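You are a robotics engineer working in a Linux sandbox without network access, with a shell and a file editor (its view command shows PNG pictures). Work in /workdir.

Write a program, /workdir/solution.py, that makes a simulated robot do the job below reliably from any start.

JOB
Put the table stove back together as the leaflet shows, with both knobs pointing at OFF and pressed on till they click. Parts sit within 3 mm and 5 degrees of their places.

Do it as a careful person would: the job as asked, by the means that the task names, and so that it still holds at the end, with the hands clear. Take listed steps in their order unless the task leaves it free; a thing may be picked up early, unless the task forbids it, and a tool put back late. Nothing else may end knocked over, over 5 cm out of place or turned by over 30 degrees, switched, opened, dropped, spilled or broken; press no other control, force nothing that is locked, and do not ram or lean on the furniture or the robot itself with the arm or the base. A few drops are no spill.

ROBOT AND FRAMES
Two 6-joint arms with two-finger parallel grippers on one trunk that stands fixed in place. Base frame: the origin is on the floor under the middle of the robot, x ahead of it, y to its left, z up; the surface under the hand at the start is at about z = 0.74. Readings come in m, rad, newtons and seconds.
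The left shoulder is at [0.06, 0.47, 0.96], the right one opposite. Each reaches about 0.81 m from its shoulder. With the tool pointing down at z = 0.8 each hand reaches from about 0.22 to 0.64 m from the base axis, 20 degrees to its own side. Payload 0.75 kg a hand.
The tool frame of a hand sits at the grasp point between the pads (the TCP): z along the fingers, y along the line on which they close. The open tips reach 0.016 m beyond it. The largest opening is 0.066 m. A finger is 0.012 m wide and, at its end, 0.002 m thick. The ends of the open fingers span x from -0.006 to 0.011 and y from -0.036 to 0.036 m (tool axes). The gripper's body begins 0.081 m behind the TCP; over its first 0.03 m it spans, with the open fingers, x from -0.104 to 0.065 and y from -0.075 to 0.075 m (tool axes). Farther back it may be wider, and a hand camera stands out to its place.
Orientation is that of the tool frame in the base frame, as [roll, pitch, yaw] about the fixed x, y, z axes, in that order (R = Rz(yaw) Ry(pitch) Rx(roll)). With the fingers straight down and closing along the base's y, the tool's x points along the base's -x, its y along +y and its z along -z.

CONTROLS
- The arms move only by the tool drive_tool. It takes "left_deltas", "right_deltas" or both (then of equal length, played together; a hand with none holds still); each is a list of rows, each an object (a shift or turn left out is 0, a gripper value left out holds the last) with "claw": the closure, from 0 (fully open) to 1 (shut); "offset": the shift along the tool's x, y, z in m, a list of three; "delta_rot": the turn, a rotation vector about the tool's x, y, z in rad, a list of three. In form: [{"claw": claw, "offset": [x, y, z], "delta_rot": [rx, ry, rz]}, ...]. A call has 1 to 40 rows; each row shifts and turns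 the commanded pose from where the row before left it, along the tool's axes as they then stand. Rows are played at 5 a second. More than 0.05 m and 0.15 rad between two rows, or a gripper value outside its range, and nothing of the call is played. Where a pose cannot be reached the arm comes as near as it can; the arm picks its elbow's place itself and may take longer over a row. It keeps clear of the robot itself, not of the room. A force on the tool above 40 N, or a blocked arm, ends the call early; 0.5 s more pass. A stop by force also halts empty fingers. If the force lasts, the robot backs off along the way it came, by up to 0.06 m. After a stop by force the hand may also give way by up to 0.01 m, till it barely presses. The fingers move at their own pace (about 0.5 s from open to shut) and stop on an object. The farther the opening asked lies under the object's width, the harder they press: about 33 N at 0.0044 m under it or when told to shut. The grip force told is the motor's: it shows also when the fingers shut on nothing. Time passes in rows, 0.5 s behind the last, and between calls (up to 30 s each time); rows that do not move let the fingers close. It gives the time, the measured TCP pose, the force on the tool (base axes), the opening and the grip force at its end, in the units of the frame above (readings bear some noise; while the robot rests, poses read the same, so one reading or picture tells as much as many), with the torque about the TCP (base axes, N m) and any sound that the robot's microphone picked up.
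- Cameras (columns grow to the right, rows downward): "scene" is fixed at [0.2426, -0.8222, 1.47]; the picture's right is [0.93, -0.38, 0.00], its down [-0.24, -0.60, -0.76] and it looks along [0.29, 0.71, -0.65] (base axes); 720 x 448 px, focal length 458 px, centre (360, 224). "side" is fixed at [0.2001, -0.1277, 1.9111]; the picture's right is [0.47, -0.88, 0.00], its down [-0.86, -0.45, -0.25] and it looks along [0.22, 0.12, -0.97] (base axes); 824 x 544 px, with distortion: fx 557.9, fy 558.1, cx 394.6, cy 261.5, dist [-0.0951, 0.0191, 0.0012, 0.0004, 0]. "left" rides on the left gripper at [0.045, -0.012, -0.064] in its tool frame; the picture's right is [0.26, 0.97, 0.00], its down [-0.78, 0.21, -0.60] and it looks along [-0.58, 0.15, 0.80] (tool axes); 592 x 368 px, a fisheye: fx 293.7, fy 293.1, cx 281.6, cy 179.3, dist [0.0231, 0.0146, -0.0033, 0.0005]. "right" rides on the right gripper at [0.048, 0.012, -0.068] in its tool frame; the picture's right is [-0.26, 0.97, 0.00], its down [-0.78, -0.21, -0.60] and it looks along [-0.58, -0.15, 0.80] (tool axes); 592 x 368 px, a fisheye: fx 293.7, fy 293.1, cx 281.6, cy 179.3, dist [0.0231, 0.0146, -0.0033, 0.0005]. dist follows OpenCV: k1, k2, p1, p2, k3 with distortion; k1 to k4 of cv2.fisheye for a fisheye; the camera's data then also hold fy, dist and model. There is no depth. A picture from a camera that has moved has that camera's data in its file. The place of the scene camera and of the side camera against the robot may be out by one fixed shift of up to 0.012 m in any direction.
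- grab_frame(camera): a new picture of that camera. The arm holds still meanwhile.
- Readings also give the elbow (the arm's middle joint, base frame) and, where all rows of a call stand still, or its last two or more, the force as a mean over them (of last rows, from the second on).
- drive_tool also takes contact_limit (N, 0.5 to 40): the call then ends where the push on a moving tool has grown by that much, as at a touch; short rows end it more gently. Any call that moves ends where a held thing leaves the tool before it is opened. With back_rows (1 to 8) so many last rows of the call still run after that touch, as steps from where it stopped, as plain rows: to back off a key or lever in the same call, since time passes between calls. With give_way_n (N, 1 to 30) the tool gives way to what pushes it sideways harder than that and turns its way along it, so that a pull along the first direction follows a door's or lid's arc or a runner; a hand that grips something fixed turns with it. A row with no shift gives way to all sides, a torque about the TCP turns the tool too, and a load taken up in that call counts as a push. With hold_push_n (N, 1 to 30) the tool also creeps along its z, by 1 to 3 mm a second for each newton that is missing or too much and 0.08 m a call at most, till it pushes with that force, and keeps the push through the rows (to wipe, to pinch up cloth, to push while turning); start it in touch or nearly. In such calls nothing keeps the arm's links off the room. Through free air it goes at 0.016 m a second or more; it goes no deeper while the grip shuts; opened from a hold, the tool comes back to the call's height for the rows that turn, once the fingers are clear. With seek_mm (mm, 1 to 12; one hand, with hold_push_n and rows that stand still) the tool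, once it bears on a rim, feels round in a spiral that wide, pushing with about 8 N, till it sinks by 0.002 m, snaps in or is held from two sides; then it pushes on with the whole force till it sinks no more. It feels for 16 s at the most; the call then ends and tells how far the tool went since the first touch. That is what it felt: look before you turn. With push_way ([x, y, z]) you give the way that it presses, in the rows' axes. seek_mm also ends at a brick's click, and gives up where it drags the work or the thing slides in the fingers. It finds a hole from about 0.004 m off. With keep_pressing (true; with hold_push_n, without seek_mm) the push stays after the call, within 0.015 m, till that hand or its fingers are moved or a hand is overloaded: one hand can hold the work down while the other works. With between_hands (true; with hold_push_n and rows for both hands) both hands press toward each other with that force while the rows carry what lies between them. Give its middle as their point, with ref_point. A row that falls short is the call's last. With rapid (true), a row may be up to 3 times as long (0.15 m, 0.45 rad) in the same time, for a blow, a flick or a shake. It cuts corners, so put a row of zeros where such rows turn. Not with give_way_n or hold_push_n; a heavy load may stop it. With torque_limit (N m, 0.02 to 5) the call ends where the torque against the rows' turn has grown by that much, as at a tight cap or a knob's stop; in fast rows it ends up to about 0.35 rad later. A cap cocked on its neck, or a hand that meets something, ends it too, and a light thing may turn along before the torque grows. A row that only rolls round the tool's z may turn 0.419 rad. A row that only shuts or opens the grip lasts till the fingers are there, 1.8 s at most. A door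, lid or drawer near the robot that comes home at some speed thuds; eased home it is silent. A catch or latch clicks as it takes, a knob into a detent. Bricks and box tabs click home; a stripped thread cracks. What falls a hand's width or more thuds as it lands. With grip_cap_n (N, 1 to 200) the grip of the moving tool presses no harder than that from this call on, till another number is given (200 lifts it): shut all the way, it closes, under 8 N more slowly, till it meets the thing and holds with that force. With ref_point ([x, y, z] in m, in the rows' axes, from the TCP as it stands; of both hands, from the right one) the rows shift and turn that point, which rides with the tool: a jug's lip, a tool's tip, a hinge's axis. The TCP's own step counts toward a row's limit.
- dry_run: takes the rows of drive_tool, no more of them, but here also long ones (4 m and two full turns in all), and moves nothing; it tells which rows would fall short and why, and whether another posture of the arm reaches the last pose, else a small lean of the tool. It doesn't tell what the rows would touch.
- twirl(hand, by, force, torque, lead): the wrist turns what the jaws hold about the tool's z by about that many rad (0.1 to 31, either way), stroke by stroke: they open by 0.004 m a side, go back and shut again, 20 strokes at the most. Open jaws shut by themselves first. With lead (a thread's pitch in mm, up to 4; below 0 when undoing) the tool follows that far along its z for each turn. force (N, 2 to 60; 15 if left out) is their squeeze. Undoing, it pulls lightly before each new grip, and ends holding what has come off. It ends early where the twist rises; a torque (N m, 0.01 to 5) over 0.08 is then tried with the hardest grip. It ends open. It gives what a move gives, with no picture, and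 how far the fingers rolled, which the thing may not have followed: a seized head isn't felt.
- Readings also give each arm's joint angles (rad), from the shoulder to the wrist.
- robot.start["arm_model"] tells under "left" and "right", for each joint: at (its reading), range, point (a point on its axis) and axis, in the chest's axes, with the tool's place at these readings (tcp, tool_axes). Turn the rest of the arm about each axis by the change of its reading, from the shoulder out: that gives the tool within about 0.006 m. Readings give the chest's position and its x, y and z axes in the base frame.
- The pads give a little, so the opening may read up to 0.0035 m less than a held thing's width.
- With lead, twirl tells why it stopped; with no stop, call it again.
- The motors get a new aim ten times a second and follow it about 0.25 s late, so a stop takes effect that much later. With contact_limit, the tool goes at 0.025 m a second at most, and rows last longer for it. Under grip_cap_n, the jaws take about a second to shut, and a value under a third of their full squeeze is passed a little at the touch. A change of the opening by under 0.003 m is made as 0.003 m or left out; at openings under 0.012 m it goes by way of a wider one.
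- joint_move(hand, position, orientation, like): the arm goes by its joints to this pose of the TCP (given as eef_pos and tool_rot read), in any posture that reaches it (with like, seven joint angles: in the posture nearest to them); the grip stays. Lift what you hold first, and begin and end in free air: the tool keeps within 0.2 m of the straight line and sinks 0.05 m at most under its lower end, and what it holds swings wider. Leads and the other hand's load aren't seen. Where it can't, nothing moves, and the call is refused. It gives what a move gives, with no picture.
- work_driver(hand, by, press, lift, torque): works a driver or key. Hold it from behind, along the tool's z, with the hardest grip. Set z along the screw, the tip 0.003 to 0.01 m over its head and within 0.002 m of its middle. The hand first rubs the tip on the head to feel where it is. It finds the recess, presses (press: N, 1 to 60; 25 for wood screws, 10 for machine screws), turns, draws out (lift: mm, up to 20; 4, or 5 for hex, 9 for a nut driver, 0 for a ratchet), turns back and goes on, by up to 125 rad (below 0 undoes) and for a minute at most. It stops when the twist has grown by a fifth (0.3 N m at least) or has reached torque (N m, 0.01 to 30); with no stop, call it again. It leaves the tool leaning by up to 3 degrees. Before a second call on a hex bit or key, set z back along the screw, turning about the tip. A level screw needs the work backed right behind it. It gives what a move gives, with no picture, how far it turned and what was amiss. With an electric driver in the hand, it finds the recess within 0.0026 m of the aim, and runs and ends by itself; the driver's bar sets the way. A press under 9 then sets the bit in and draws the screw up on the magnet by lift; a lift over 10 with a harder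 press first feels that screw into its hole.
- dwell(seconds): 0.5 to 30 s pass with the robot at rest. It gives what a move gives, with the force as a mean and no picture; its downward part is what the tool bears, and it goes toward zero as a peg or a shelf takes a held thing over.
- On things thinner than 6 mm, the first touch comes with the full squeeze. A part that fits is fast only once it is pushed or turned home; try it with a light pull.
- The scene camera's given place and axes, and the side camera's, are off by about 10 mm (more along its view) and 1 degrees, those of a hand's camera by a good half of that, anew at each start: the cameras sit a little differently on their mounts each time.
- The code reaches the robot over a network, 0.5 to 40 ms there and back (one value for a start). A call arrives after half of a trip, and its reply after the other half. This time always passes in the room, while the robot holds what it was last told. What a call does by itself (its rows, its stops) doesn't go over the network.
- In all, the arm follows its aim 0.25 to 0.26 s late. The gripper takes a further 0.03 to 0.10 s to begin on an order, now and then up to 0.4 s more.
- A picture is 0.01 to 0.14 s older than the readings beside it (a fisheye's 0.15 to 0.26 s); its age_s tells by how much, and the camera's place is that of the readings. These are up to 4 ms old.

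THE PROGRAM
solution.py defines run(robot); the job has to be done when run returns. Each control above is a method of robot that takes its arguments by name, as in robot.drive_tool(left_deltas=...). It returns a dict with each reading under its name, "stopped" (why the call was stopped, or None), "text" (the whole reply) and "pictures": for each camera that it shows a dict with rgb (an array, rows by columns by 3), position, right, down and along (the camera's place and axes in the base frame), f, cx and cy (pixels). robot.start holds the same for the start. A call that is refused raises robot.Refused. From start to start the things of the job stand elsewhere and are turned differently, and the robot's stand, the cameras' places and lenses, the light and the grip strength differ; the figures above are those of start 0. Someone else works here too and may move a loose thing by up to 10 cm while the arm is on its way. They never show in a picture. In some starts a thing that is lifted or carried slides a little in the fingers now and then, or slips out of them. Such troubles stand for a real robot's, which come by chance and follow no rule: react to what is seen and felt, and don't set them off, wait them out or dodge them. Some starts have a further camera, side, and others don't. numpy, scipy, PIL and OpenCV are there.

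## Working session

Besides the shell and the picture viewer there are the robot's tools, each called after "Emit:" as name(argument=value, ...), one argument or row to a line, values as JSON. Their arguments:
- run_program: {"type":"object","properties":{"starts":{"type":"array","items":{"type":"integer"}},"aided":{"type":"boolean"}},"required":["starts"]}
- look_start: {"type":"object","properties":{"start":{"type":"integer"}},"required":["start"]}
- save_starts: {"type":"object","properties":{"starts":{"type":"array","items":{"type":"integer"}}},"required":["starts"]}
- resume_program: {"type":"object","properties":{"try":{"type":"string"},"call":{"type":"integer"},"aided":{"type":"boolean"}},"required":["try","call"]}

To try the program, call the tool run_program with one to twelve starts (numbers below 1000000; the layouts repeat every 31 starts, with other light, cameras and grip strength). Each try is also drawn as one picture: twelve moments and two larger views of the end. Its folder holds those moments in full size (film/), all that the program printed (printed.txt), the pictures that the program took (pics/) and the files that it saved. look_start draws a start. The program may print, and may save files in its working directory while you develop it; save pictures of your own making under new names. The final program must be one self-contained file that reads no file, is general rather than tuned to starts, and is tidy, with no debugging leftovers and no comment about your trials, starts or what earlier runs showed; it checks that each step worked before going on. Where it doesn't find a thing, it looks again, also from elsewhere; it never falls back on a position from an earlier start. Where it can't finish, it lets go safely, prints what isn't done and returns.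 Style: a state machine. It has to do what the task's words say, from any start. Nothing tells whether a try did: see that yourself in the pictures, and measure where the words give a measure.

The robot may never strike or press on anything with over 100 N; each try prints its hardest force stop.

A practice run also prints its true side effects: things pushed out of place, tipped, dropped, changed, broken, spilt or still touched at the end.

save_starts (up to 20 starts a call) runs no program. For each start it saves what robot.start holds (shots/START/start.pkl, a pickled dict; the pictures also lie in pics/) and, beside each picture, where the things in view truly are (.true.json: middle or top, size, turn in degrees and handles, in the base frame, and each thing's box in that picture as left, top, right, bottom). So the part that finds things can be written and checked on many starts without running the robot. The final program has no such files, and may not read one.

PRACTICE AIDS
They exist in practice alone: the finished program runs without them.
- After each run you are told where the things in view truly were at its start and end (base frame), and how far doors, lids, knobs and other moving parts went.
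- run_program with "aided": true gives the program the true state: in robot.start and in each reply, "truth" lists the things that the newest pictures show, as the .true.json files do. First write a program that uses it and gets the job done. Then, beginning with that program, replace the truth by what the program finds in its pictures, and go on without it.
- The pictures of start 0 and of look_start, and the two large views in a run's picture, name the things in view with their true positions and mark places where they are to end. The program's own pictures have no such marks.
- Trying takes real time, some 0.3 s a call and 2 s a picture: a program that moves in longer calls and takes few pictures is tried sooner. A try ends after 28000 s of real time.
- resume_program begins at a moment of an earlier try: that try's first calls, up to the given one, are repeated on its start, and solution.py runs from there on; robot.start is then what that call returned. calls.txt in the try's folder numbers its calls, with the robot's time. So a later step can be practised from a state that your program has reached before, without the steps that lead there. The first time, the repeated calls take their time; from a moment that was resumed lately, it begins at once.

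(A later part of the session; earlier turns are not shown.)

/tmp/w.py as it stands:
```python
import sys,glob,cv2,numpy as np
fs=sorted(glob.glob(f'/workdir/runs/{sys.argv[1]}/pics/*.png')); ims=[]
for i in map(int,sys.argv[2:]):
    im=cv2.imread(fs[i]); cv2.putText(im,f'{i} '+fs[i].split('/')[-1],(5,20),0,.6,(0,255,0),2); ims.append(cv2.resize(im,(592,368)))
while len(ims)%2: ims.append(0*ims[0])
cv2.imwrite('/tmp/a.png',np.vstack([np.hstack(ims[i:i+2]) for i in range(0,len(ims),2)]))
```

Emit:
run_program(
  starts=[26,13,8,17],
  aided=true,
)

```text
start 26: the program ran to its end; ended at 823 s after 541 calls; force stops 2, the hardest at 42 N; side effects: none; picture: runs/049_start26/film.png
truly, at the start (base frame, m): table stove middle [0.51, 0.0, 0.782], turned -90.0 degrees; drip bowl middle [0.347, 0.43, 0.757], turned -171.0 degrees; pan support middle [0.64, 0.411, 0.767], turned 50.0 degrees; small burner middle [0.308, 0.247, 0.762], turned -168.0 degrees; small burner cap middle [0.316, 0.093, 0.755], turned -93.0 degrees; drip bowl middle [0.36, -0.365, 0.757], turned -90.0 degrees; pan support middle [0.548, -0.365, 0.767], turned -45.0 degrees; large burner middle [0.323, -0.24, 0.76], turned -161.0 degrees; large burner cap middle [0.295, -0.138, 0.755], turned -172.0 degrees; stove knob middle [0.313, 0.034, 0.762], turned -128.0 degrees; stove knob middle [0.31, -0.028, 0.762], turned -58.0 degrees; narrow white board middle [0.311, 0.003, 0.744], turned -93.0 degrees; long grey board middle [0.46, -0.365, 0.744], turned -90.0 degrees; long white board middle [0.481, 0.388, 0.744], turned -84.0 degrees
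truly, at the end (base frame, m): table stove middle [0.51, 0.0, 0.782], turned -90.0 degrees; drip bowl middle [0.535, 0.12, 0.8], turned -65.0 degrees; pan support middle [0.64, 0.411, 0.767], turned 50.0 degrees; small burner middle [0.536, 0.122, 0.805], turned 59.0 degrees; small burner cap middle [0.536, 0.122, 0.826], turned -86.0 degrees; drip bowl middle [0.534, -0.125, 0.8], turned -119.0 degrees; pan support middle [0.548, -0.365, 0.767], turned -45.0 degrees; large burner middle [0.536, -0.122, 0.805], turned 173.0 degrees; large burner cap middle [0.535, -0.122, 0.826], turned -116.0 degrees; stove knob middle [0.313, 0.034, 0.762], turned -128.0 degrees; stove knob middle [0.31, -0.028, 0.762], turned -58.0 degrees; long grey board middle [0.46, -0.365, 0.744], turned -90.0 degrees; narrow white board middle [0.311, 0.003, 0.744], turned -93.0 degrees; stove leaflet middle [0.791, 0.03, 0.873], turned -91.0 degrees; white cake box right front ear middle [0.361, 0.649, 0.741], turned to -0.0 degrees (shut 90.0, open 0.0); long white board middle [0.481, 0.388, 0.744], turned -84.0 degrees
truly, parts that move: white cake box right side turns from 90 (shut) to 0 (open) degrees: -0 at the start, -0 to -0 on the way, -0 at the end; white cake box right front ear turns from 90 (shut) to 0 (open) degrees: -0 at the start, -0 to -0 on the way, -0 at the end; white cake box inner wall turns from 90 (shut) to 0 (open) degrees: -0 at the start, -0 to -0 on the way, -0 at the end; white cake box right back ear turns from 90 (shut) to 0 (open) degrees: 0 at the start, 0 to 0 on the way, 0 at the end; white cake box front wall turns from 90 (shut) to 0 (open) degrees: -0 at the start, -0 to -0 on the way, -0 at the end
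tries [1, 1, 1, 1, 2, 2, 0, 0, 0, 0] cpu 106

start 13: the program ran to its end; ended at 699 s after 464 calls; force stops 2, the hardest at 40 N; side effects: none; picture: runs/049_start13/film.png
truly, at the start (base frame, m): table stove middle [0.56, 0.0, 0.782], turned -90.0 degrees; drip bowl middle [0.402, 0.391, 0.757], turned -83.0 degrees; pan support middle [0.606, 0.478, 0.767], turned -78.0 degrees; small burner middle [0.358, 0.215, 0.768], turned -6.0 degrees; small burner cap middle [0.355, 0.096, 0.755], turned -91.0 degrees; drip bowl middle [0.371, -0.377, 0.757], turned 97.0 degrees; pan support middle [0.598, -0.365, 0.767], turned -45.0 degrees; large burner middle [0.338, -0.186, 0.768], turned 170.0 degrees; large burner cap middle [0.353, -0.084, 0.755], turned -91.0 degrees; stove knob middle [0.354, 0.037, 0.762], turned -126.0 degrees; stove knob middle [0.354, -0.025, 0.762], turned -56.0 degrees; narrow white board middle [0.354, 0.006, 0.744], turned -91.0 degrees; long grey board middle [0.51, -0.365, 0.744], turned -90.0 degrees; long white board middle [0.501, 0.404, 0.744], turned -83.0 degrees
truly, at the end (base frame, m): table stove middle [0.56, 0.0, 0.782], turned -90.0 degrees; drip bowl middle [0.587, 0.12, 0.8], turned -35.0 degrees; pan support middle [0.606, 0.478, 0.767], turned -78.0 degrees; small burner middle [0.586, 0.123, 0.805], turned 41.0 degrees; small burner cap middle [0.368, 0.08, 0.755], turned -93.0 degrees; drip bowl middle [0.587, -0.12, 0.8], turned 65.0 degrees; pan support middle [0.598, -0.365, 0.767], turned -45.0 degrees; large burner middle [0.587, -0.122, 0.805], turned 116.0 degrees; large burner cap middle [0.353, -0.084, 0.755], turned -91.0 degrees; stove knob middle [0.354, 0.037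, 0.762], turned -126.0 degrees; stove knob middle [0.354, -0.025, 0.762], turned -56.0 degrees; long white board middle [0.501, 0.404, 0.744], turned -83.0 degrees; white cake box right front ear middle [0.411, 0.65, 0.741], turned to -0.0 degrees (shut 90.0, open 0.0); long grey board middle [0.51, -0.365, 0.744], turned -90.0 degrees; white cake box right side middle [0.518, 0.65, 0.741], turned to -0.0 degrees (shut 90.0, open 0.0); white cake box inner wall middle [0.358, 0.76, 0.741], turned to -0.0 degrees (shut 90.0, open 0.0)
truly, parts that move: white cake box right side turns from 90 (shut) to 0 (open) degrees: -0 at the start, -0 to -0 on the way, -0 at the end; white cake box right back ear turns from 90 (shut) to 0 (open) degrees: 0 at the start, 0 to 0 on the way, 0 at the end; white cake box right front ear turns from 90 (shut) to 0 (open) degrees: -0 at the start, -0 to -0 on the way, -0 at the end; white cake box inner wall turns from 90 (shut) to 0 (open) degrees: -0 at the start, -0 to -0 on the way, -0 at the end; white cake box front wall turns from 90 (shut) to 0 (open) degrees: -0 at the start, -0 to -0 on the way, -0 at the end
left small cap: stopped in row 5 (left hand): the arm was blocked (hand on something outside); the commanded pose is now the measured one
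left small cap: stopped in row 6 (left hand): the held thing left the tool; the commanded pose is now the measured one
not done: the left small cap is not in its place
not done: the right large cap is not in its place
not done: the left pan support is not in its place
not done: the right pan support is not in its place
not done: the left knob is not in its place
not done: the right knob is not in its place
tries [1, 1, 1, 1, 9, 0, 0, 0, 0, 0] cpu 84

start 8: the program ran to its end; ended at 784 s after 492 calls; force stops 0; side effects: none; picture: runs/049_start8/film.png
truly, at the start (base frame, m): table stove middle [0.56, 0.0, 0.782], turned -90.0 degrees; drip bowl middle [0.372, 0.465, 0.757], turned -108.0 degrees; pan support middle [0.601, 0.399, 0.767], turned -46.0 degrees; small burner middle [0.333, 0.178, 0.768], turned -11.0 degrees; small burner cap middle [0.373, 0.098, 0.755], turned -73.0 degrees; drip bowl middle [0.362, -0.377, 0.757], turned -105.0 degrees; pan support middle [0.598, -0.365, 0.767], turned -45.0 degrees; large burner middle [0.378, -0.24, 0.765], turned 4.0 degrees; large burner cap middle [0.365, -0.09, 0.755], turned -90.0 degrees; stove knob middle [0.365, 0.031, 0.762], turned -125.0 degrees; stove knob middle [0.365, -0.031, 0.762], turned -55.0 degrees; narrow white board middle [0.365, 0.0, 0.744], turned -90.0 degrees; long grey board middle [0.51, -0.365, 0.744], turned -90.0 degrees; long white board middle [0.513, 0.401, 0.744], turned -91.0 degrees
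truly, at the end (base frame, m): table stove middle [0.56, 0.0, 0.782], turned -90.0 degrees; drip bowl middle [0.585, 0.121, 0.8], turned 166.0 degrees; pan support middle [0.601, 0.399, 0.767], turned -46.0 degrees; small burner middle [0.586, 0.122, 0.805], turned 47.0 degrees; small burner cap middle [0.585, 0.122, 0.826], turned -52.0 degrees; drip bowl middle [0.584, -0.123, 0.8], turned -56.0 degrees; pan support middle [0.598, -0.365, 0.767], turned -45.0 degrees; large burner middle [0.586, -0.122, 0.805], turned 123.0 degrees; large burner cap middle [0.586, -0.122, 0.826], turned 40.0 degrees; stove knob middle [0.365, 0.031, 0.762], turned -125.0 degrees; stove knob middle [0.365, -0.031, 0.762], turned -55.0 degrees; stove leaflet middle [0.811, -0.009, 0.873], turned -90.0 degrees; long grey board middle [0.51, -0.365, 0.744], turned -90.0 degrees; narrow white board middle [0.365, 0.0, 0.744], turned -90.0 degrees; white cake box right front ear middle [0.411, 0.649, 0.741], turned to -0.0 degrees (shut 90.0, open 0.0); long white board middle [0.513, 0.4, 0.744], turned -91.0 degrees
truly, parts that move: white cake box right side turns from 90 (shut) to 0 (open) degrees: -0 at the start, -0 to -0 on the way, -0 at the end; white cake box right back ear turns from 90 (shut) to 0 (open) degrees: 0 at the start, 0 to 0 on the way, 0 at the end; white cake box right front ear turns from 90 (shut) to 0 (open) degrees: -0 at the start, -0 to -0 on the way, -0 at the end; white cake box inner wall turns from 90 (shut) to 0 (open) degrees: -0 at the start, -0 to -0 on the way, -0 at the end; white cake box wall top turns from 90 (shut) to 0 (open) degrees: -0 at the start, -0 to -0 on the way, -0 at the end
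tries [1, 1, 1, 1, 3, 2, 0, 0, 0, 0] cpu 117

start 17: the program ran to its end; ended at 940 s after 565 calls; force stops 0; side effects: none; picture: runs/049_start17/film.png
truly, at the start (base frame, m): table stove middle [0.556, -0.048, 0.782], turned -91.0 degrees; drip bowl middle [0.389, 0.34, 0.757], turned -74.0 degrees; pan support middle [0.647, 0.364, 0.767], turned -69.0 degrees; small burner middle [0.311, 0.17, 0.764], turned 24.0 degrees; small burner cap middle [0.373, 0.055, 0.755], turned 99.0 degrees; drip bowl middle [0.41, -0.415, 0.757], turned -90.0 degrees; pan support middle [0.598, -0.415, 0.767], turned -45.0 degrees; large burner middle [0.333, -0.22, 0.768], turned -14.0 degrees; large burner cap middle [0.365, -0.14, 0.755], turned -90.0 degrees; stove knob middle [0.365, -0.019, 0.762], turned -125.0 degrees; stove knob middle [0.365, -0.081, 0.762], turned -55.0 degrees; narrow white board middle [0.365, -0.05, 0.744], turned -90.0 degrees; long white board middle [0.532, 0.345, 0.744], turned -86.0 degrees; long grey board middle [0.51, -0.415, 0.744], turned -90.0 degrees
truly, at the end (base frame, m): table stove middle [0.556, -0.048, 0.782], turned -91.0 degrees; drip bowl middle [0.582, 0.074, 0.8], turned 34.0 degrees; pan support middle [0.647, 0.364, 0.767], turned -69.0 degrees; small burner middle [0.584, 0.073, 0.805], turned 132.0 degrees; small burner cap middle [0.584, 0.073, 0.826], turned 150.0 degrees; drip bowl middle [0.578, -0.17, 0.8], turned -115.0 degrees; pan support middle [0.598, -0.415, 0.767], turned -45.0 degrees; large burner middle [0.579, -0.17, 0.805], turned -58.0 degrees; large burner cap middle [0.579, -0.17, 0.826], turned -2.0 degrees; stove knob middle [0.365, -0.019, 0.762], turned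 -125.0 degrees; stove knob middle [0.365, -0.081, 0.762], turned -55.0 degrees; narrow white board middle [0.365, -0.05, 0.744], turned -90.0 degrees; long grey board middle [0.51, -0.415, 0.744], turned -90.0 degrees; stove leaflet middle [0.849, -0.043, 0.873], turned -97.0 degrees; white cake box right front ear middle [0.411, 0.599, 0.741], turned to -0.0 degrees (shut 90.0, open 0.0); white cake box inner wall middle [0.358, 0.71, 0.741], turned to -0.0 degrees (shut 90.0, open 0.0)
truly, parts that move: white cake box right side turns from 90 (shut) to 0 (open) degrees: -0 at the start, -0 to -0 on the way, -0 at the end; white cake box right back ear turns from 90 (shut) to 0 (open) degrees: 0 at the start, 0 to 0 on the way, 0 at the end; white cake box right front ear turns from 90 (shut) to 0 (open) degrees: -0 at the start, -0 to -0 on the way, -0 at the end; white cake box inner wall turns from 90 (shut) to 0 (open) degrees: -0 at the start, -0 to -0 on the way, -0 at the end; white cake box wall top turns from 90 (shut) to 0 (open) degrees: -0 at the start, -0 to -0 on the way, -0 at the end
tries [1, 1, 1, 1, 3, 2, 0, 0, 0, 0] cpu 125
```

```bash
cd /workdir/dev; grep -n "" ../runs/049_start13/notes.txt | awk '/small cap/{f=1} f' | cut -c1-170 | head -120
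```

```text
21:  146 p21   adopt left small cap s0.74 q0.82/141 at [-205.9   96.   -53.3] tilt 1
22:  146 p21   adopt right large cap s0.70 q0.79/89 at [-207.7  -84.   -53.6] tilt 2
23:  146 p21   adopt left small burner s0.66 q0.71/139 at [-202.1  215.3  -40.1] tilt 1
24:  146 p21   adopt right large burner s0.63 q0.68/136 at [-223.6 -187.   -39.5] tilt 2
25:  146 p21 choose None
26:  146 p21 approach left drip bowl
27:  146 p21   plan left cost 0.20 lean 25>35 final True
28:  182 p22   pre left drip bowl s0.75 q0.90/70 at [-160.   391.2  -51. ] tilt 1 moved [ 0.1  0.  -0.3]
29:  182 p22   plan left cost 0.19 lean 25>35 final True
30:  182 p22 take left drip bowl
31:  191 p22   closed 11.2 33 [0.4 0.9 0.6]
32:  196 p23   load w 5.1 q0.80/53 [ 2.7 -0.8  0.2 12.5  7.5]  TRUE [1.7 0.5 1.6] tilt 27 yaw 7 z -28
33:  196 p23 carry left drip bowl
34:  205 p24   load w 5.1 q0.76/50 [ 1.  -0.4 -0.2 -2.4 -3.2]  TRUE [1.6 0.  0.8] tilt 17 yaw 56 z 9
35:  205 p24   stove q1.00/39 [-0.5 -0.2 -1. ]
36:  205 p24 lay_bowl left drip bowl
37:  212 p24   end miss [ 0.  -0.1  0.3] w 6.5 far [ 0.1 -1.   0. ]
38:  215 p24   release F [-1.1  1.5  3.8] [ 5.1 -1.8 -1. ] [12.3 -5.6 -1. ]
39:  215 p24 withdraw left drip bowl
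40:  221 p25   stove q0.87/48 [-0.5 -0.1 -0.9]
41:  221 p25   after q0.66/57 [ 0.4 -2.2  0.3] tilt 0.7 yaw -170.0 TRUE [ 1.8 -2.4 -0.7] tilt 0 yaw 55 z -17
42:  221 p25 choose left drip bowl
43:  221 p25 approach right drip bowl
44:  221 p25   plan right cost 0.16 lean 25>35 final True
45:  232 p26   pre right drip bowl s0.82 q0.97/78 at [-191.  -377.9  -51.2] tilt 0 moved [-0.2 -0.8 -0.5]
46:  232 p26   plan right cost 0.16 lean 25>35 final True
47:  232 p26 take right drip bowl
48:  237 p26   closed 11.2 32 [0.  0.3 0.4]
49:  243 p27   load w 5.1 q0.95/61 [-7.3 -1.3  0.8  0.3  5.2]  TRUE [2.1 1.1 0.9] tilt 27 yaw -167 z -21
50:  243 p27 carry right drip bowl
51:  252 p28   load w 5.1 q0.80/51 [-0.   1.3 -2.  17.2 -5.2]  TRUE [ 0.5 -0.1  2.1] tilt 18 yaw 155 z 14
52:  252 p28   stove q0.82/23 [-0.1 -0.6 -0.5]
53:  252 p28 lay_bowl right drip bowl
54:  259 p28   end miss [-0.4  0.1  0.4] w 6.5 far [0.1 1.  0. ]
55:  262 p28   release F [-1.8 -0.6  3.3] [-2.  -0.2  5.1] [13.9  5.2 -3.2]
56:  262 p28 withdraw right drip bowl
57:  267 p29   stove q0.87/41 [ 0.  -0.3 -0.9]
58:  267 p29   after q0.76/67 [ 1.2  2.  -0.9] tilt 1.2 yaw -10.0 TRUE [ 1.8  2.4 -0.7] tilt 0 yaw 155 z -17
59:  267 p29 choose right drip bowl
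60:  267 p29 approach left small burner
61:  267 p29   plan left cost 0.36 lean 20>20 final True
62:  281 p30   pre left small burner s0.73 q0.90/61 at [-202.8  214.   -41.6] tilt 0 moved [-0.7 -1.3 -1.5]
63:  281 p30   plan left cost 0.36 lean 20>20 final True
64:  281 p30 take left small burner
65:  290 p30   closed 44.9 33 [-0.2 -0.1  0.6]
66:  294 p31   load w 44.9 q0.81/48 [-1.1  0.5  1.6  9.2  5.9]  TRUE [1.1 0.5 0.5] tilt 0 yaw 85 z -14
67:  294 p31 carry left small burner
68:  303 p32   load w 44.9 q0.83/50 [-1.2 -0.4  0.1  0.8  2.2]  TRUE [0.9 0.2 0.3] tilt 1 yaw 145 z 14
69:  303 p32   stove q0.92/11 [-0.2  0.1 -0. ]
70:  303 p32 set_down left small burner
71:  320 p32   down [0.2 0.2 0.5] (-1.3,1.2,24.7)F1 (0.1,-0.1,18.8)F-1 (1.2,-0.9,16.0)F2 (1.5,-1.2,14.8)F4 (1.0,-0.6,12.2)F3 (0.1,-0.2,7.7)F2 (0.3,-0.1,4.7)F4 (0.7,0.0,2.
72:  320 p32   rest [0.7 0.  2. ]
73:  320 p32 let_go left small burner
74:  321 p32 withdraw left small burner
75:  326 p33   stove q0.94/17 [-0.2  0.2 -0. ]
76:  326 p33   after q0.92/56 [ 0.7 -0.4 -0.2] tilt 0.3 yaw -30.1 TRUE [ 0.8 -0.4 -0.5] tilt 0 yaw 144 z -23
77:  326 p33 choose left small burner
78:  326 p33 approach right large burner
79:  326 p33   plan right cost 0.36 lean 20>20 final True
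80:  342 p34   pre right large burner s0.69 q0.85/53 at [-223.1 -186.2  -40.7] tilt 0 moved [ 0.5  0.8 -1.2]
81:  342 p34   plan right cost 0.36 lean 20>20 final True
82:  342 p34 take right large burner
83:  350 p34   closed 56.4 33 [ 0.7 -0.2  0.4]
84:  355 p35   load w 56.4 q0.79/42 [ 0.9  0.1  1.6 -4.9 -0.2]  TRUE [1.4 0.8 0.7] tilt 0 yaw -100 z -12
85:  355 p35 carry right large burner
86:  361 p36   load w 55.8 q0.89/48 [-0.9  0.  -0.7  3.8 -0.9]  TRUE [ 1.2  0.6 -1. ] tilt 1 yaw -153 z 21
87:  361 p36   stove q0.84/21 [-0.4 -0.6  0.4]
88:  361 p36 set_down right large burner
89:  380 p36   down [-0.7 -0.4  0.8] (1.7,3.0,28.3)F1 (0.2,1.6,26.6)F1 (-0.8,0.3,23.5)F-1 (0.7,0.2,21.9)F2 (1.1,0.3,19.4)F3 (-0.2,-0.7,13.8)F-0 (0.5,-0.4,12.4)F2 (0.5,-0.
90:  380 p36   rest [ 0.5 -0.4  2.2]
91:  380 p36 let_go right large burner
92:  380 p36 withdraw right large burner
93:  386 p37   stove q0.82/27 [-0.5 -0.4  0.5]
94:  386 p37   after q0.84/49 [ 1.7 -0.  -0.5] tilt 0.2 yaw 39.7 TRUE [ 1.8  0.4 -0.5] tilt 0 yaw -154 z -23
95:  386 p37 choose right large burner
96:  386 p37 approach left small cap
97:  386 p37   plan left cost 0.25 lean 20>32 final False
98:  400 p38   spigot 0.41
99:  400 p38   pre left small cap s0.71 q0.86/61 at [-205.7   95.6  -54.4] tilt 2 moved [ 0.2 -0.4 -1.1]
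100:  400 p38   plan left cost 0.26 lean 20>32 final False
101:  400 p38 take left small cap
102:  410 p38   closed 44.5 33 [ 0.4 -0.1  0.4]
103:  414 p39   load w 44.5 q0.63/36 [  0.2  -0.3   0.7   6.6 -14.9]  TRUE [0.6 0.8 1.4] tilt 0 yaw -1 z -16
104:  414 p39 carry left small cap
105:  420 p40   load w 44.5 q0.96/55 [-1.   0.7 -0.3  1.1  0.2]  TRUE [1.4 0.9 0.2] tilt 25 yaw 47 z 17
106:  420 p40   stove q0.93/13 [-0.   0.  -0.1]
107:  420 p40 set_down left small cap
108:  436 p40   !! left stopped in row 5 (left hand): the arm was blocked (hand on something outside); the commanded pose is now the measured one None
109:  436 p40   TROUBLE stopped in row 5 (left hand): the arm was blocked (hand on something outside); the commanded pose is now the measured one
110:  436 p40 recover left small cap
111:  436 p40 put_back left small cap
112:  443 p40 let_down left small cap
113:  451 p40 recover left small cap
114:  455 p40 choose left small cap
115:  455 p40 find left small cap
116:  467 p42   adopt left small cap s0.76 q0.84/124 at [-205.8   91.7  -53.9] tilt 0
117:  467 p42 approach left small cap
118:  467 p42   plan left cost 0.25 lean 20>32 final False
119:  478 p43   spigot 0.37
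120:  478 p43   pre left small cap s0.73 q0.89/63 at [-205.3   91.1  -54.4] tilt 1 moved [ 0.5 -0.6 -0.5]
121:  478 p43   plan left cost 0.25 lean 20>32 final False
122:  478 p43 take left small cap
123:  490 p43   closed 44.5 33 [ 0.2  1.  -0.3]
124:  495 p44   load w 44.5 q0.78/45 [  0.3  -0.2   0.4   6.  -23. ]  TRUE [0.6 0.7 1.7] tilt 1 yaw -4 z -16
125:  495 p44 carry left small cap
126:  501 p45   load w 44.5 q0.98/57 [-1.   0.3 -0.1 -1.8  0.2]  TRUE [0.8 1.5 0.7] tilt 26 yaw 44 z 20
127:  501 p45   stove q0.79/11 [ 0.1  0.  -0. ]
128:  501 p45 set_down left small cap
129:  518 p45   down [ 3.9  5.5 -2.9] (-3.6,-5.7,5.8)F13 (-3.2,-5.9,5.5)F21
130:  518 p45 lift_off left small cap
131:  520 p45 carry left small cap
132:  522 p46   load w 44.5 q0.98/57 [-0.5 -0.2  0.5 -2.6  6.6]  TRUE [0.9 0.5 0.3] tilt 25 yaw 44 z 10
133:  522 p46   stove q1.00/15 [ 0.2  0.2 -0.3]
134:  522 p46 set_down left small cap
135:  530 p46   !! left stopped in row 3 (left hand): the force on the tool passed its limit at 40 N (the readings are from after the stop); the commanded pose is now the
136:  534 p46   down [ -3.7   1.5 -11.3] (0.2,-4.6,10.1)F-1 (-2.5,-4.0,9.7)F1 (-2.0,-4.8,8.9)F10
137:  534 p46 lift_off left small cap
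138:  536 p46 put_back left small cap
139:  544 p46 let_down left small cap
140:  553 p46 recover left small cap
```

```bash
cd /workdir/dev; awk '/small cap/{f=1} f' ../runs/049_start26/notes.txt | grep -v "choose\|stove q\|set_down\|let_go\|withdraw\|carry \|approach" | cut -c1-170 | head -80
```

```text
  147 p21   adopt left small cap s0.61 q0.84/123 at [-194.5   92.9  -53.3] tilt 1
  147 p21   plan left cost 0.14 lean 25>35 final True
  185 p22   pre left drip bowl s0.69 q0.84/57 at [-164.3  429.9  -51.2] tilt 1 moved [1.1 0.2 0.3]
  185 p22   plan left cost 0.15 lean 24>35 final True
  185 p22 take left drip bowl
  190 p22   closed 11.8 28 [ 0.2 -1.1 -0.1]
  196 p23   load w 5.2 q0.76/45 [-5.4 -1.   0.7  3.2 -7.6]  TRUE [ 1.9 -0.1  0.9] tilt 27 yaw -74 z -22
  207 p24   load w 5.2 q0.79/46 [  0.9  -0.4  -0.6  -1.7 -11.3]  TRUE [ 1.8 -0.5  0.1] tilt 18 yaw 23 z 14
  207 p24 lay_bowl left drip bowl
  215 p24   end miss [ 0.   0.7 -0. ] w 6.3 far [ 0.3 -1.   0. ]
  218 p24   release F [ 2.6 -2.   5.4] [-2.6  0.6  6.4] [10.  -5.9 -2.6]
  223 p25   after q0.84/81 [-0.4 -1.9  0.1] tilt 0.8 yaw -170.0 TRUE [ 0.8 -2.4 -0.7] tilt 0 yaw 24 z -17
  223 p25   plan right cost 0.17 lean 25>35 final True
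  233 p26   pre right drip bowl s0.67 q0.80/66 at [-150.6 -366.2  -51.7] tilt 1 moved [-0.3 -0.7  0.2]
  233 p26   plan right cost 0.17 lean 25>35 final True
  233 p26 take right drip bowl
  238 p26   closed 11.8 28 [ 0.1 -0.9  0.7]
  244 p27   load w 5.2 q0.98/63 [-6.2 -2.1  2.   4.6  9.7]  TRUE [0.8 0.8 0.8] tilt 28 yaw 4 z -22
  253 p28   load w 5.2 q0.84/53 [ 0.1 -0.5 -1.1  2.8 -1.7]  TRUE [ 0.8  1.3 -0.1] tilt 18 yaw -25 z 10
  253 p28 lay_bowl right drip bowl
  261 p28   end miss [-0.  -1.   0.5] w 6.3 far [0.1 1.  0. ]
  264 p28   release F [1.2 1.2 5. ] [ 1.6  0.4 -0.6] [ 8.5  4.4 -2.5]
  270 p29   after q0.91/84 [-0.9  1.1 -0.1] tilt 0.6 yaw -10.0 TRUE [-0.2  1.4 -0.7] tilt 0 yaw -25 z -17
  270 p29   plan left cost 0.69 lean 40>30 final True
  284 p30   pre left small burner s0.65 q0.78/62 at [-204.3  245.9  -46.8] tilt 70 moved [-1.  -0.9 -0.9]
  284 p30   plan left cost 0.75 lean 40>30 final True
  284 p30 take left small burner
  291 p30   closed 44.8 28 [ 1.  -0.3 -0.1]
  296 p31   load w 44.8 q0.82/49 [ -1.    0.7   0.2 -20.4  -1.4]  TRUE [2.4 0.9 0.3] tilt 70 yaw -77 z -35
  308 p32   load w 44.8 q0.93/56 [ 0.3 -1.   0.3  7.3  3.3]  TRUE [ 0.6 -0.2 -0.2] tilt 0 yaw 176 z 19
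  325 p32   down [-0.1 -0.2 -0.1] (-0.3,-0.1,24.6)F-0 (-0.1,0.1,19.8)F0 (-0.2,-0.2,14.3)F2 (0.9,-0.5,12.3)F2 (1.7,-0.8,9.9)F4 (1.0,-0.9,4.2)F1 (0.8,-0.5,1.1)F2
  325 p32   rest [ 0.8 -0.5  1.1]
  331 p33   after q0.87/45 [ 0.8 -0.4 -0.4] tilt 0.4 yaw -40.2 TRUE [ 0.8 -0.4 -0.5] tilt 0 yaw 176 z -23
  331 p33   plan right cost 0.18 lean 10>10 final True
  343 p34   pre right large burner s0.54 q0.68/39 at [-188.1 -240.9  -47.5] tilt 3 moved [-1.1 -0.4  1.5]
  343 p34   plan right cost 0.18 lean 10>10 final True
  343 p34 take right large burner
  349 p34   closed 56.6 27 [ 0.9 -0.3  0.4]
  353 p35   load w 56.6 q0.74/34 [ 1.7 -0.1 -0.3  0.4  7.8]  TRUE [0.7 0.2 0.4] tilt 0 yaw -71 z -22
  361 p36   load w 56.6 q0.80/37 [-0.3 -0.4  0.2 -0.4 -7.4]  TRUE [ 1.3  0.1 -0.2] tilt 1 yaw -101 z 22
  383 p36   down [-0.8 -0.6  0.6] (-1.6,-1.5,24.2)F-0 (-0.8,-0.4,22.1)F1 (2.5,1.3,21.4)F4 (2.0,1.6,16.9)F2 (0.4,0.4,13.0)F2 (0.0,0.3,8.5)F2 (-0.3,0.1,4.5)F2 (-1.4,-0.2,1.
  384 p36   rest [-0.8  0.1  1.2]
  391 p37   after q0.88/50 [0.4 0.5 0.9] tilt 0.8 yaw 10.3 TRUE [ 0.8  0.4 -0.5] tilt 0 yaw -99 z -23
  391 p37   plan left cost 0.16 lean 10>10 final True
  406 p38   pre left small cap s0.72 q0.92/60 at [-196.9   95.7  -49.4] tilt 137 moved [-2.3  2.7  3.9]
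  406 p38   plan left cost 1.93 lean 7>63 final False
  406 p38 take left small cap
  422 p38   closed 44.8 28 [-0.2 -0.5  1.2]
  427 p39   load w 44.8 q0.55/24 [ 2.5  1.   2.6 -7.1 -3.2]  TRUE [ 2.4 -4.1  0.8] tilt 0 yaw -3 z -15
  437 p40   load w 44.8 q0.51/22 [-0.1 -0.2 -0.7 -1.2 -0.1]  TRUE [ 3.1 -1.4  4.2] tilt 65 yaw 15 z 29
  442 p40   down [ 0.2 -0.1 -0.5] (0.1,-0.5,-2.1)F4
  443 p40   rest [0.2 0.1 0.9]
  449 p41   spigot 1.96
  449 p41   after q0.29/10 [-3.1 -0.4 -1.8] tilt 72.3 yaw -0.2 TRUE [ 24.  -5. -15.] tilt 0 yaw 35 z 0
  449 p41 find left small cap
  466 p43   adopt left small cap s0.83 q0.91/135 at [-49.1 165.1   6.4] tilt 2
  466 p43   plan left cost 0.34 lean 15>24 final False
  480 p44   spigot 0.47
  480 p44   pre left small cap s0.71 q0.86/60 at [-48.1 164.7   6.4] tilt 1 moved [ 1.  -0.5 -0. ]
  480 p44   plan left cost 0.34 lean 15>24 final False
  480 p44 take left small cap
  493 p44   closed 44.8 28 [-0.7  0.7 -0.2]
  497 p45   load w 44.8 q0.97/56 [  0.4   0.3   0.2   8.6 -14.5]  TRUE [ 0.6 -0.1  0.7] tilt 0 yaw 35 z 44
  504 p46   load w 44.8 q0.78/46 [-0.8 -0.6 -0.8 -1.6 -2.9]  TRUE [ 1.4 -0.3  0.8] tilt 25 yaw 132 z 20
  516 p46   !! left stopped in row 3 (left hand): the force on the tool passed its limit at 40 N (the readings are from after the stop); the commanded pose is now the mea
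  519 p46   down [ 0.4  4.5 -6.9] (-0.1,-3.9,9.8)F2 (-0.2,-4.1,9.9)F10
  519 p46 lift_off left small cap
  522 p47   load w 44.8 q0.78/46 [ 0.1  0.4 -0.2 -0.1 -1.2]  TRUE [ 0.6 -0.3  1.3] tilt 25 yaw 133 z 19
  533 p47   !! left stopped in row 3 (left hand): the force on the tool passed its limit at 42 N (the readings are from after the stop); the commanded pose is now the mea
  536 p47   down [ -2.7   2.8 -10. ] (3.1,-3.0,12.8)F4 (2.6,-2.6,12.7)F8
  536 p47 lift_off left small cap
  537 p47 put_back left small cap
  545 p47 let_down left small cap
  554 p47 recover left small cap
  557 p47 find left small cap
  569 p49   adopt left small cap s0.82 q0.90/133 at [-46.1 168.    6.5] tilt 2
  569 p49   plan left cost 0.27 lean 15>24 final False
  581 p50   spigot 0.66
  581 p50   pre left small cap s0.78 q0.94/66 at [-45.7 168.3   6.5] tilt 1 moved [ 0.4  0.3 -0. ]
  581 p50   plan left cost 0.27 lean 15>24 final False
```

```bash
cd /workdir/dev; for s in 26 8 17; do echo == $s; awk '/LEANED/{f=1} f' ../runs/049_start$s/notes.txt | grep -v "choose\|stove q\|set_down\|let_go\|withdraw\|carry \|approach\|  rest\|  down\|  plan" | cut -c1-150 | head -44; done; echo; tail -n +141 ../runs/049_start13/notes.txt | grep -v "choose\|stove q\|set_down\|let_go\|withdraw\|carry \|approach\|  rest\|  plan" | cut -c1-150
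```

```text
== 26
  628 p53   LEANED
  628 p53 find left small cap
  641 p55   adopt left small cap s0.60 q0.71/74 at [-0.3 91.4 -1.7] tilt 20
  652 p56   spigot 0.71
  652 p56   pre left small cap s0.67 q0.89/40 at [ 1.4 93.  -7.7] tilt 17 moved [ 1.7  1.5 -6. ]
  652 p56 take left small cap
  664 p56   closed 44.8 28 [ 0.7 -0.2 -2.5]
  670 p57   load w 44.8 q0.30/17 [-0.1  1.2 -0.4 -0.6  4.9]  TRUE [-1.8 -3.2  3.3] tilt 13 yaw 71 z 83
  676 p58   load w 44.8 q0.61/35 [ 0.7  0.8 -0.1 -1.1  6. ]  TRUE [-3.7  1.8  2.4] tilt 4 yaw 4 z 35
  696 p58   !! left stopped in row 3 (left hand): it sank and bears again, or is held from two sides; the commanded pose is now the measured one None
  696 p58   sought [ 4.8 -2.4 -1.7] [-2.8  1.3 -0.8]
  709 p59   spigot 0.48
  709 p59   after q0.78/56 [0.1 0.9 0.3] tilt 1.2 yaw -40.1 TRUE [ 0.8 -0.4 -0. ] tilt 0 yaw 4 z 11
  723 p60   spigot 0.45
  723 p60   pre right large cap s0.77 q0.93/66 at [-215.4 -137.6  -54.5] tilt 1 moved [-0.3  0.5  0.5]
  723 p60 take right large cap
  731 p60   closed 56.6 28 [-0.2  0.3  0.4]
  736 p61   load w 56.6 q0.90/52 [ 0.1 -0.3  0.1 -6.  -2.2]  TRUE [ 0.8 -0.2  1.6] tilt 0 yaw -82 z -14
  742 p62   load w 56.6 q0.69/40 [  0.7   0.2  -0.6  -0.1 -12.2]  TRUE [1.2 0.3 1.3] tilt 25 yaw -44 z 20
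  760 p63   spigot 1.25
  760 p63   after q0.10/7 [-5.2 -8.7 -1.6] tilt 24.3 yaw 37.9 TRUE [ 10.3  11.2 -20.7] tilt 24 yaw -46 z -22
  760 p63   LEANED
  760 p63 find right large cap
  772 p65   adopt right large cap s0.76 q0.87/90 at [  -5.  -155.4   -4. ] tilt 24
  784 p66   spigot 1.06
  784 p66   pre right large cap s0.73 q1.00/42 at [  -4.9 -155.3   -4.1] tilt 22 moved [ 0.1  0.1 -0.2]
  784 p66 take right large cap
  796 p66   closed 56.6 28 [-1.3  0.8  1.2]
  802 p67   load w 56.6 q0.75/44 [  1.1   0.2   0.2 -14.2  13.5]  TRUE [0.6 0.9 1. ] tilt 25 yaw -45 z 79
  806 p68   load w 56.6 q0.69/41 [-0.2 -0.4  0.3 -3.4  7.7]  TRUE [0.6 0.8 1.4] tilt 2 yaw -25 z 33
  823 p69   spigot 0.52
  823 p69   after q0.70/50 [-0.8 -0.2  0.7] tilt 0.3 yaw 39.9 TRUE [-0.2  0.4 -0. ] tilt 0 yaw -26 z 11
== 8
  518 p48   LEANED
  518 p48 find left small cap
  530 p50   adopt left small cap s0.60 q0.68/71 at [-11.8 104.9  -5.5] tilt 16
  541 p51   spigot 5.20
  541 p51   pre left small cap s0.52 q0.68/34 at [-10.4 105.9   0.1] tilt 164 moved [1.4 1.  5.6]
  541 p51 take left small cap
  552 p51   closed 44.6 33 [ 0.3 -0.5 -0. ]
  559 p52   load w 44.6 q0.88/35 [-1.6  1.   0.1 -4.6 51.5]  TRUE [ 1.  -1.6 -0.2] tilt 160 yaw 169 z 84
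  570 p53   load w 44.6 q0.75/30 [-0.4  1.4 -1.2 -1.3 17.5]  TRUE [2.4 1.7 0.6] tilt 72 yaw 10 z 28
  592 p54   spigot 0.11
  592 p54   after q0.15/8 [-6.3 -7.3  0.1] tilt 71.4 yaw 179.6 TRUE [-25.   2. -15.] tilt 0 yaw 29 z 0
  592 p54 find left small cap
  607 p56   adopt left small cap s0.77 q0.85/125 at [-98.2 172.2   5.9] tilt 1
  619 p57   spigot 0.89
  619 p57   pre left small cap s0.78 q0.94/68 at [-98.1 172.7   6.2] tilt 1 moved [0.1 0.5 0.3]
  619 p57 take left small cap
  629 p57   closed 44.6 33 [ 0.7 -0.3  0.1]
  634 p58   load w 44.6 q0.80/45 [ 0.4  0.   0.6 -2.5 -7.4]  TRUE [ 1.1 -0.5  0.4] tilt 0 yaw 29 z 44
  638 p59   load w 44.6 q0.82/46 [ -0.1  -0.1  -0.8  -2.2 -13.9]  TRUE [ 1.5 -1.   0.8] tilt 1 yaw 39 z 33
  658 p60   spigot 0.94
  658 p60   after q0.93/67 [-0.7  0.5 -0.3] tilt 0.6 yaw -30.0 TRUE [-0.2 -0.4 -0. ] tilt 0 yaw 38 z 11
  673 p61   spigot 0.23
  673 p61   pre right large cap s0.71 q0.86/61 at [-195.   -90.   -53.6] tilt 0 moved [0.1 0.2 0.4]
  673 p61 take right large cap
  681 p61   closed 56.8 33 [0.8 0.4 1.2]
  686 p62   load w 56.8 q0.72/42 [ 0.3 -0.3  0.6  0.7  1.1]  TRUE [ 0.2 -0.5 -0. ] tilt 0 yaw 0 z -17
  695 p63   load w 56.8 q0.78/45 [  0.5   0.5  -0.9  -2.5 -13.9]  TRUE [0.3 0.3 0.6] tilt 25 yaw 92 z 19
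  716 p64   spigot 0.38
  716 p64   after q0.41/30 [10.4  0.3 -3.3] tilt 27.0 yaw 34.3 TRUE [ 17.7   0.4 -20.7] tilt 22 yaw 101 z -24
  716 p64   LEANED
  716 p64 find right large cap
  728 p66   adopt right large cap s0.58 q0.66/69 at [ -13.7 -147.4   -5.3] tilt 15
  741 p67   spigot 0.29
  741 p67   pre right large cap s0.68 q0.91/40 at [ -12.4 -146.6   -3.3] tilt 22 moved [1.4 0.7 2.1]
  741 p67 take right large cap
  748 p67   closed 56.6 33 [ 0.2 -0.7  0.8]
  755 p68   load w 56.6 q0.65/36 [  0.9  -0.1   1.5 -26.3  30.7]  TRUE [0.1 0.3 0.3] tilt 25 yaw 100 z 78
  759 p69   load w 56.6 q0.65/36 [-1.  -0.  -0.1 -7.1  6.8]  TRUE [ 0.9  0.9 -0.4] tilt 1 yaw 131 z 36
  784 p70   spigot 0.29
  784 p70   after q0.72/52 [ 0.4 -0.4  0.7] tilt 3.0 yaw 29.6 TRUE [ 0.8  0.4 -0. ] tilt 0 yaw 130 z 11
== 17
  602 p54   LEANED
  602 p54 find left small cap
  614 p56   adopt left small cap s0.72 q0.83/86 at [-13.6 130.2  -7.4] tilt 15
  624 p57   spigot 5.39
  624 p57   pre left small cap s0.60 q0.77/40 at [-12.4 130.2  -0.1] tilt 160 moved [ 1.2 -0.   7.3]
  624 p57 take left small cap
  639 p57   closed 44.6 28 [-0.3  0.1 -0.1]
  645 p58   load w 44.6 q0.76/31 [-1.2 -0.2  0.4  7.9 11.7]  TRUE [ 1.4  0.  -0.7] tilt 160 yaw -166 z 82
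  655 p59   load w 44.6 q0.76/31 [-0.3  1.3  0.6  1.3 -1.9]  TRUE [3.7 1.3 0.2] tilt 66 yaw -102 z 26
  655 p59 check_stove left small cap
  687 p62   stove now [-0.4 -0.1  0.   0.  -0.  -1.1]
  702 p63   load w 44.6 q0.78/31 [-0.3 -0.1 -0.   0.3 -2.8]  TRUE [3.6 1.2 0.7] tilt 66 yaw -103 z 28
  715 p64   spigot 0.05
  715 p64   after q0.17/9 [-7.3 -5.4 -3.3] tilt 65.3 yaw 89.9 TRUE [ -1.3  20.7 -14.1] tilt 0 yaw -117 z 0
  715 p64 check_stove left small cap
  743 p67   stove now [-0.1 -0.9  0.1  0.  -0.  -2.9]
  743 p67 find left small cap
  760 p69   adopt left small cap s0.81 q0.89/132 at [-74.2 191.    6. ] tilt 2
  772 p70   spigot 0.45
  772 p70   pre left small cap s0.77 q0.93/68 at [-74.3 190.9   5.9] tilt 1 moved [-0.  -0.2 -0.2]
  772 p70 take left small cap
  780 p70   closed 44.6 28 [ 0.6 -0.1 -0.7]
  785 p71   load w 44.6 q0.74/40 [ 0.3 -0.6  1.1  0.8 -1.2]  TRUE [ 2.  -0.4  0.5] tilt 1 yaw -117 z 43
  790 p72   load w 44.6 q0.76/41 [ 0.   0.2 -0.1  0.9 -0.7]  TRUE [ 2.  -0.5 -0.1] tilt 0 yaw -118 z 30
  805 p73   spigot 0.64
  805 p73   after q0.96/69 [ 0.5 -0.5 -0.6] tilt 1.1 yaw -40.1 TRUE [ 0.7 -0.9 -0. ] tilt 0 yaw -119 z 11
  820 p74   spigot 0.59
  820 p74   pre right large cap s0.73 q0.89/63 at [-189.7  -96.   -54.3] tilt 1 moved [-0.5 -0.1  0.4]
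  820 p74 take right large cap
  828 p74   closed 56.7 28 [0.5 0.3 1.4]
  833 p75   load w 56.7 q0.79/45 [-0.1 -0.1  0.5  0.3 -8.5]  TRUE [0.7 1.2 0.9] tilt 1 yaw 1 z -17
  841 p76   load w 56.7 q0.84/48 [ 0.2  0.3 -0.8 -3.7 -5.4]  TRUE [0.5 0.2 1.4] tilt 26 yaw 77 z 24
  868 p77   spigot 0.71
  868 p77   after q0.38/27 [ 6.4 -4.5  2.2] tilt 30.2 yaw 29.4 TRUE [ 14.5  -2.2 -20.7] tilt 23 yaw 76 z -21
  868 p77   LEANED
  868 p77 find right large cap
  880 p79   adopt right large cap s0.71 q0.81/84 at [ -18.9 -112.7   -4. ] tilt 23
  892 p80   spigot 0.82
  892 p80   pre right large cap s0.58 q0.79/33 at [ -18.4 -113.2   -3.5] tilt 21 moved [ 0.5 -0.5  0.5]
  892 p80 take right large cap
  902 p80   closed 56.7 28 [-0.3 -0.2  1.2]
  908 p81   load w 56.7 q0.82/47 [-0.2 -0.   0.5 19.9 22.7]  TRUE [0.8 0.9 1.2] tilt 25 yaw 77 z 78
  912 p82   load w 56.7 q0.82/47 [-0.4  0.6 -0.1  6.   4.7]  TRUE [0.9 1.1 0.8] tilt 2 yaw 89 z 36
  940 p83   spigot 0.71

  556 p46 find left small cap
  568 p48   adopt left small cap s0.74 q0.81/120 at [-199.8   85.8  -53.9] tilt 0
  580 p49   spigot 0.36
  580 p49   pre left small cap s0.70 q0.85/60 at [-199.7   85.3  -54.4] tilt 2 moved [ 0.1 -0.5 -0.6]
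  580 p49 take left small cap
  586 p49   closed 44.5 33 [ 0.3 -0.6  0.3]
  590 p49   !! left stopped in row 6 (left hand): the held thing left the tool; the commanded pose is now the measured one None
  590 p49   TROUBLE stopped in row 6 (left hand): the held thing left the tool; the commanded pose is now the measured one
  590 p49 recover left small cap
  592 p49 find left small cap
  604 p51   adopt left small cap s0.73 q0.80/119 at [-202.2   86.6  -54.1] tilt 1
  616 p52   spigot 0.43
  616 p52   pre left small cap s0.70 q0.85/60 at [-202.    86.4  -54.2] tilt 1 moved [ 0.3 -0.2 -0.2]
  616 p52 take left small cap
  625 p52   closed 44.5 33 [-0.9 -0.4  0.1]
  629 p53   load w 44.5 q0.67/38 [  1.1   0.2   0.5   2.2 -13.2]  TRUE [ 0.7 -0.   0.6] tilt 0 yaw -2 z -15
  636 p54   load w 44.5 q0.98/56 [-1.1  0.1 -0.7  4.5  0.5]  TRUE [1.4 1.  0.7] tilt 25 yaw 45 z 19
  652 p54   down [ 3.7  4.6 -2.4] (-3.4,-4.7,5.5)F14 (-2.8,-5.0,5.7)F18
  652 p54 lift_off left small cap
  656 p55   load w 44.5 q0.96/55 [ 0.1  0.1  0.2  2.6 -6.3]  TRUE [ 0.5 -0.1  1.3] tilt 25 yaw 45 z 9
  666 p55   !! left stopped in row 3 (left hand): the force on the tool passed its limit at 40 N (the readings are from after the stop); the commanded
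  669 p55   down [ 1.4  3.6 -6.9] (-1.1,-4.6,9.4)F6 (-1.1,-4.9,9.1)F7
  669 p55 lift_off left small cap
  671 p55 put_back left small cap
  678 p55 let_down left small cap
  687 p55 recover left small cap
  691 p55 finish left small cap
```

```bash
cd /workdir/dev; cat ../runs/045_start140/printed.txt; grep grab ../runs/045_start140/calls.txt | awk '{printf "%d:%s ", NR+3, $1}'; python /tmp/w.py 045_start140 51 52 53 54 55 56
```

```text
right large cap: stopped in row 5 (right hand): the held thing left the tool; the commanded pose is now the measured one
not done: the right large cap is not in its place
not done: the left pan support is not in its place
not done: the right pan support is not in its place
not done: the left knob is not in its place
not done: the right knob is not in its place
4:7 5:12 6:17 7:22 8:27 9:34 10:39 11:44 12:49 13:54 14:58 15:62 16:66 17:70 18:74 19:80 20:84 21:88 22:92 23:96 24:101 25:109 26:115 27:126 28:131 29:145 30:152 31:157 32:161 33:167 34:179 35:186 36:198 37:203 38:218 39:225 40:237 41:243 42:261 43:268 44:275 45:280 46:298 47:305 48:316 49:321 50:329 51:334 52:338 53:343 54:352 55:356 56:370 57:377 58:389 59:396 60:400 61:407 62:412 63:416 64:423 65:427 66:431 67:435 68:439 69:443 70:447 71:454 72:458 73:462 74:466 75:470 76:474 77:478 78:483 79:487 80:494 81:498 82:502 83:506 84:510 85:514 86:518 87:525 88:529 89:533 90:537 91:541 92:545 93:549 94:554 95:558 96:565 97:569 98:573 99:577 100:581 101:585 102:589 103:596 104:600 105:604 106:608 107:612 108:616 109:620 110:625 111:629 112:636 113:640 114:644 115:648 116:652 117:656 118:660 119:667 120:671 121:675 122:679 123:683 124:687 125:691 126:696 127:700 128:707 129:711 130:715 131:719 132:723 133:727 134:731 135:738 136:742 137:746 138:750 139:754 140:758 141:762 142:767 143:771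 144:778 145:782 146:786 147:790 148:794 149:798 150:802 151:809 152:813 153:817 154:821 155:825 156:829 157:833 
```

View /tmp/a.png

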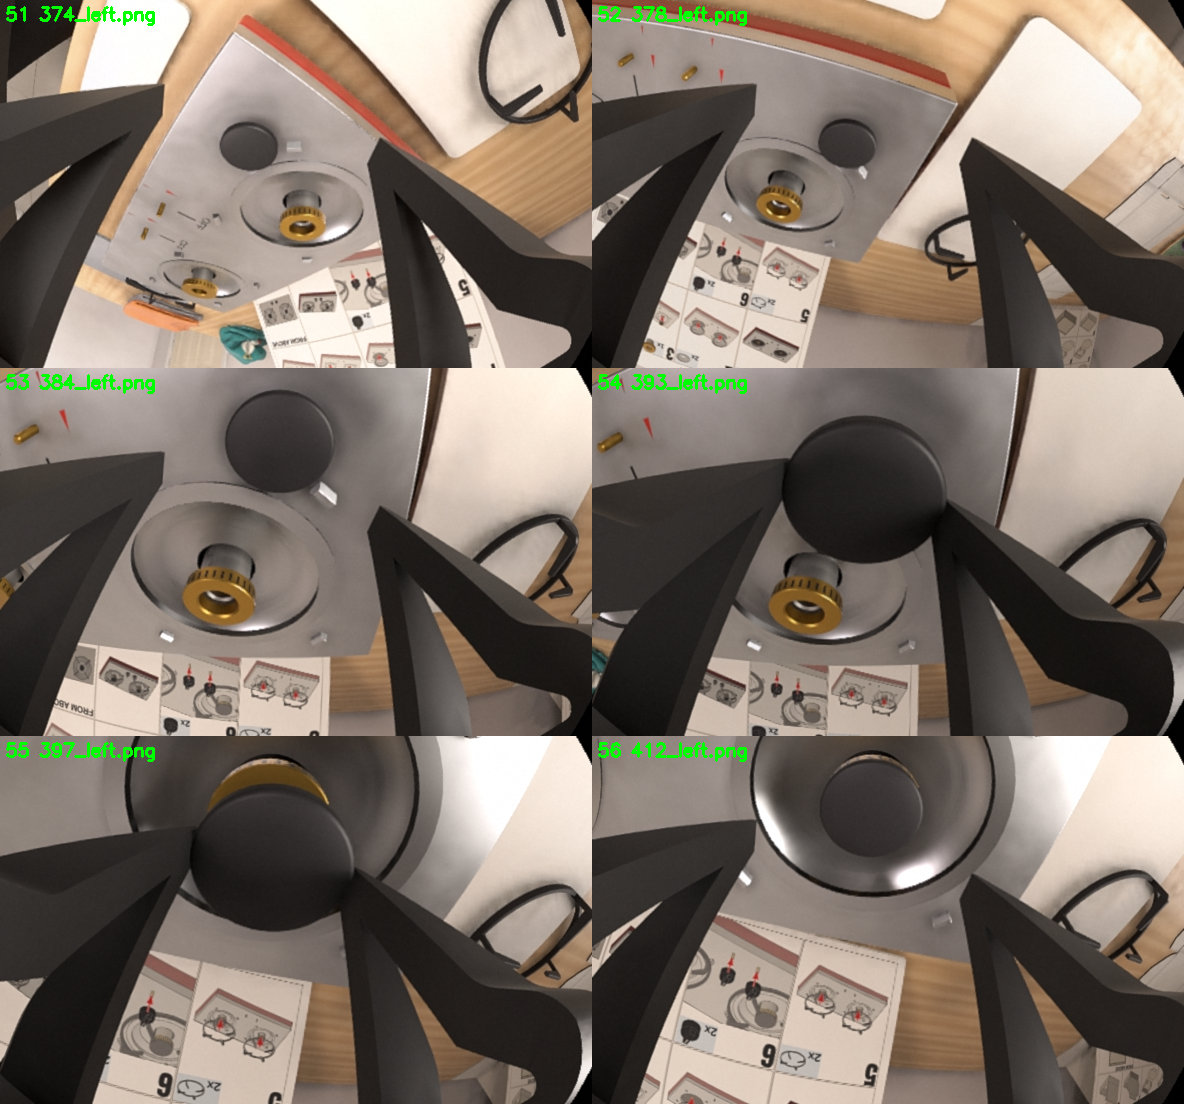

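```bash
cd /workdir/dev; python /tmp/w.py 045_start140 57 58 59 60; sed -n 386,402p ../runs/045_start140/calls.txt
```

```text
386 600.5 s drive_tool
387 602.2 s drive_tool
388 603.2 s dwell
389 603.2 s grab_frame
390 605.1 s drive_tool
391 607.2 s drive_tool
392 608.3 s drive_tool
393 611.3 s drive_tool
394 612.2 s drive_tool
395 613.2 s dwell
396 613.2 s grab_frame
397 618.1 s drive_tool
398 619.0 s drive_tool
399 620.0 s dwell
400 620.0 s grab_frame
401 625.8 s drive_tool
402 630.6 s drive_tool
```

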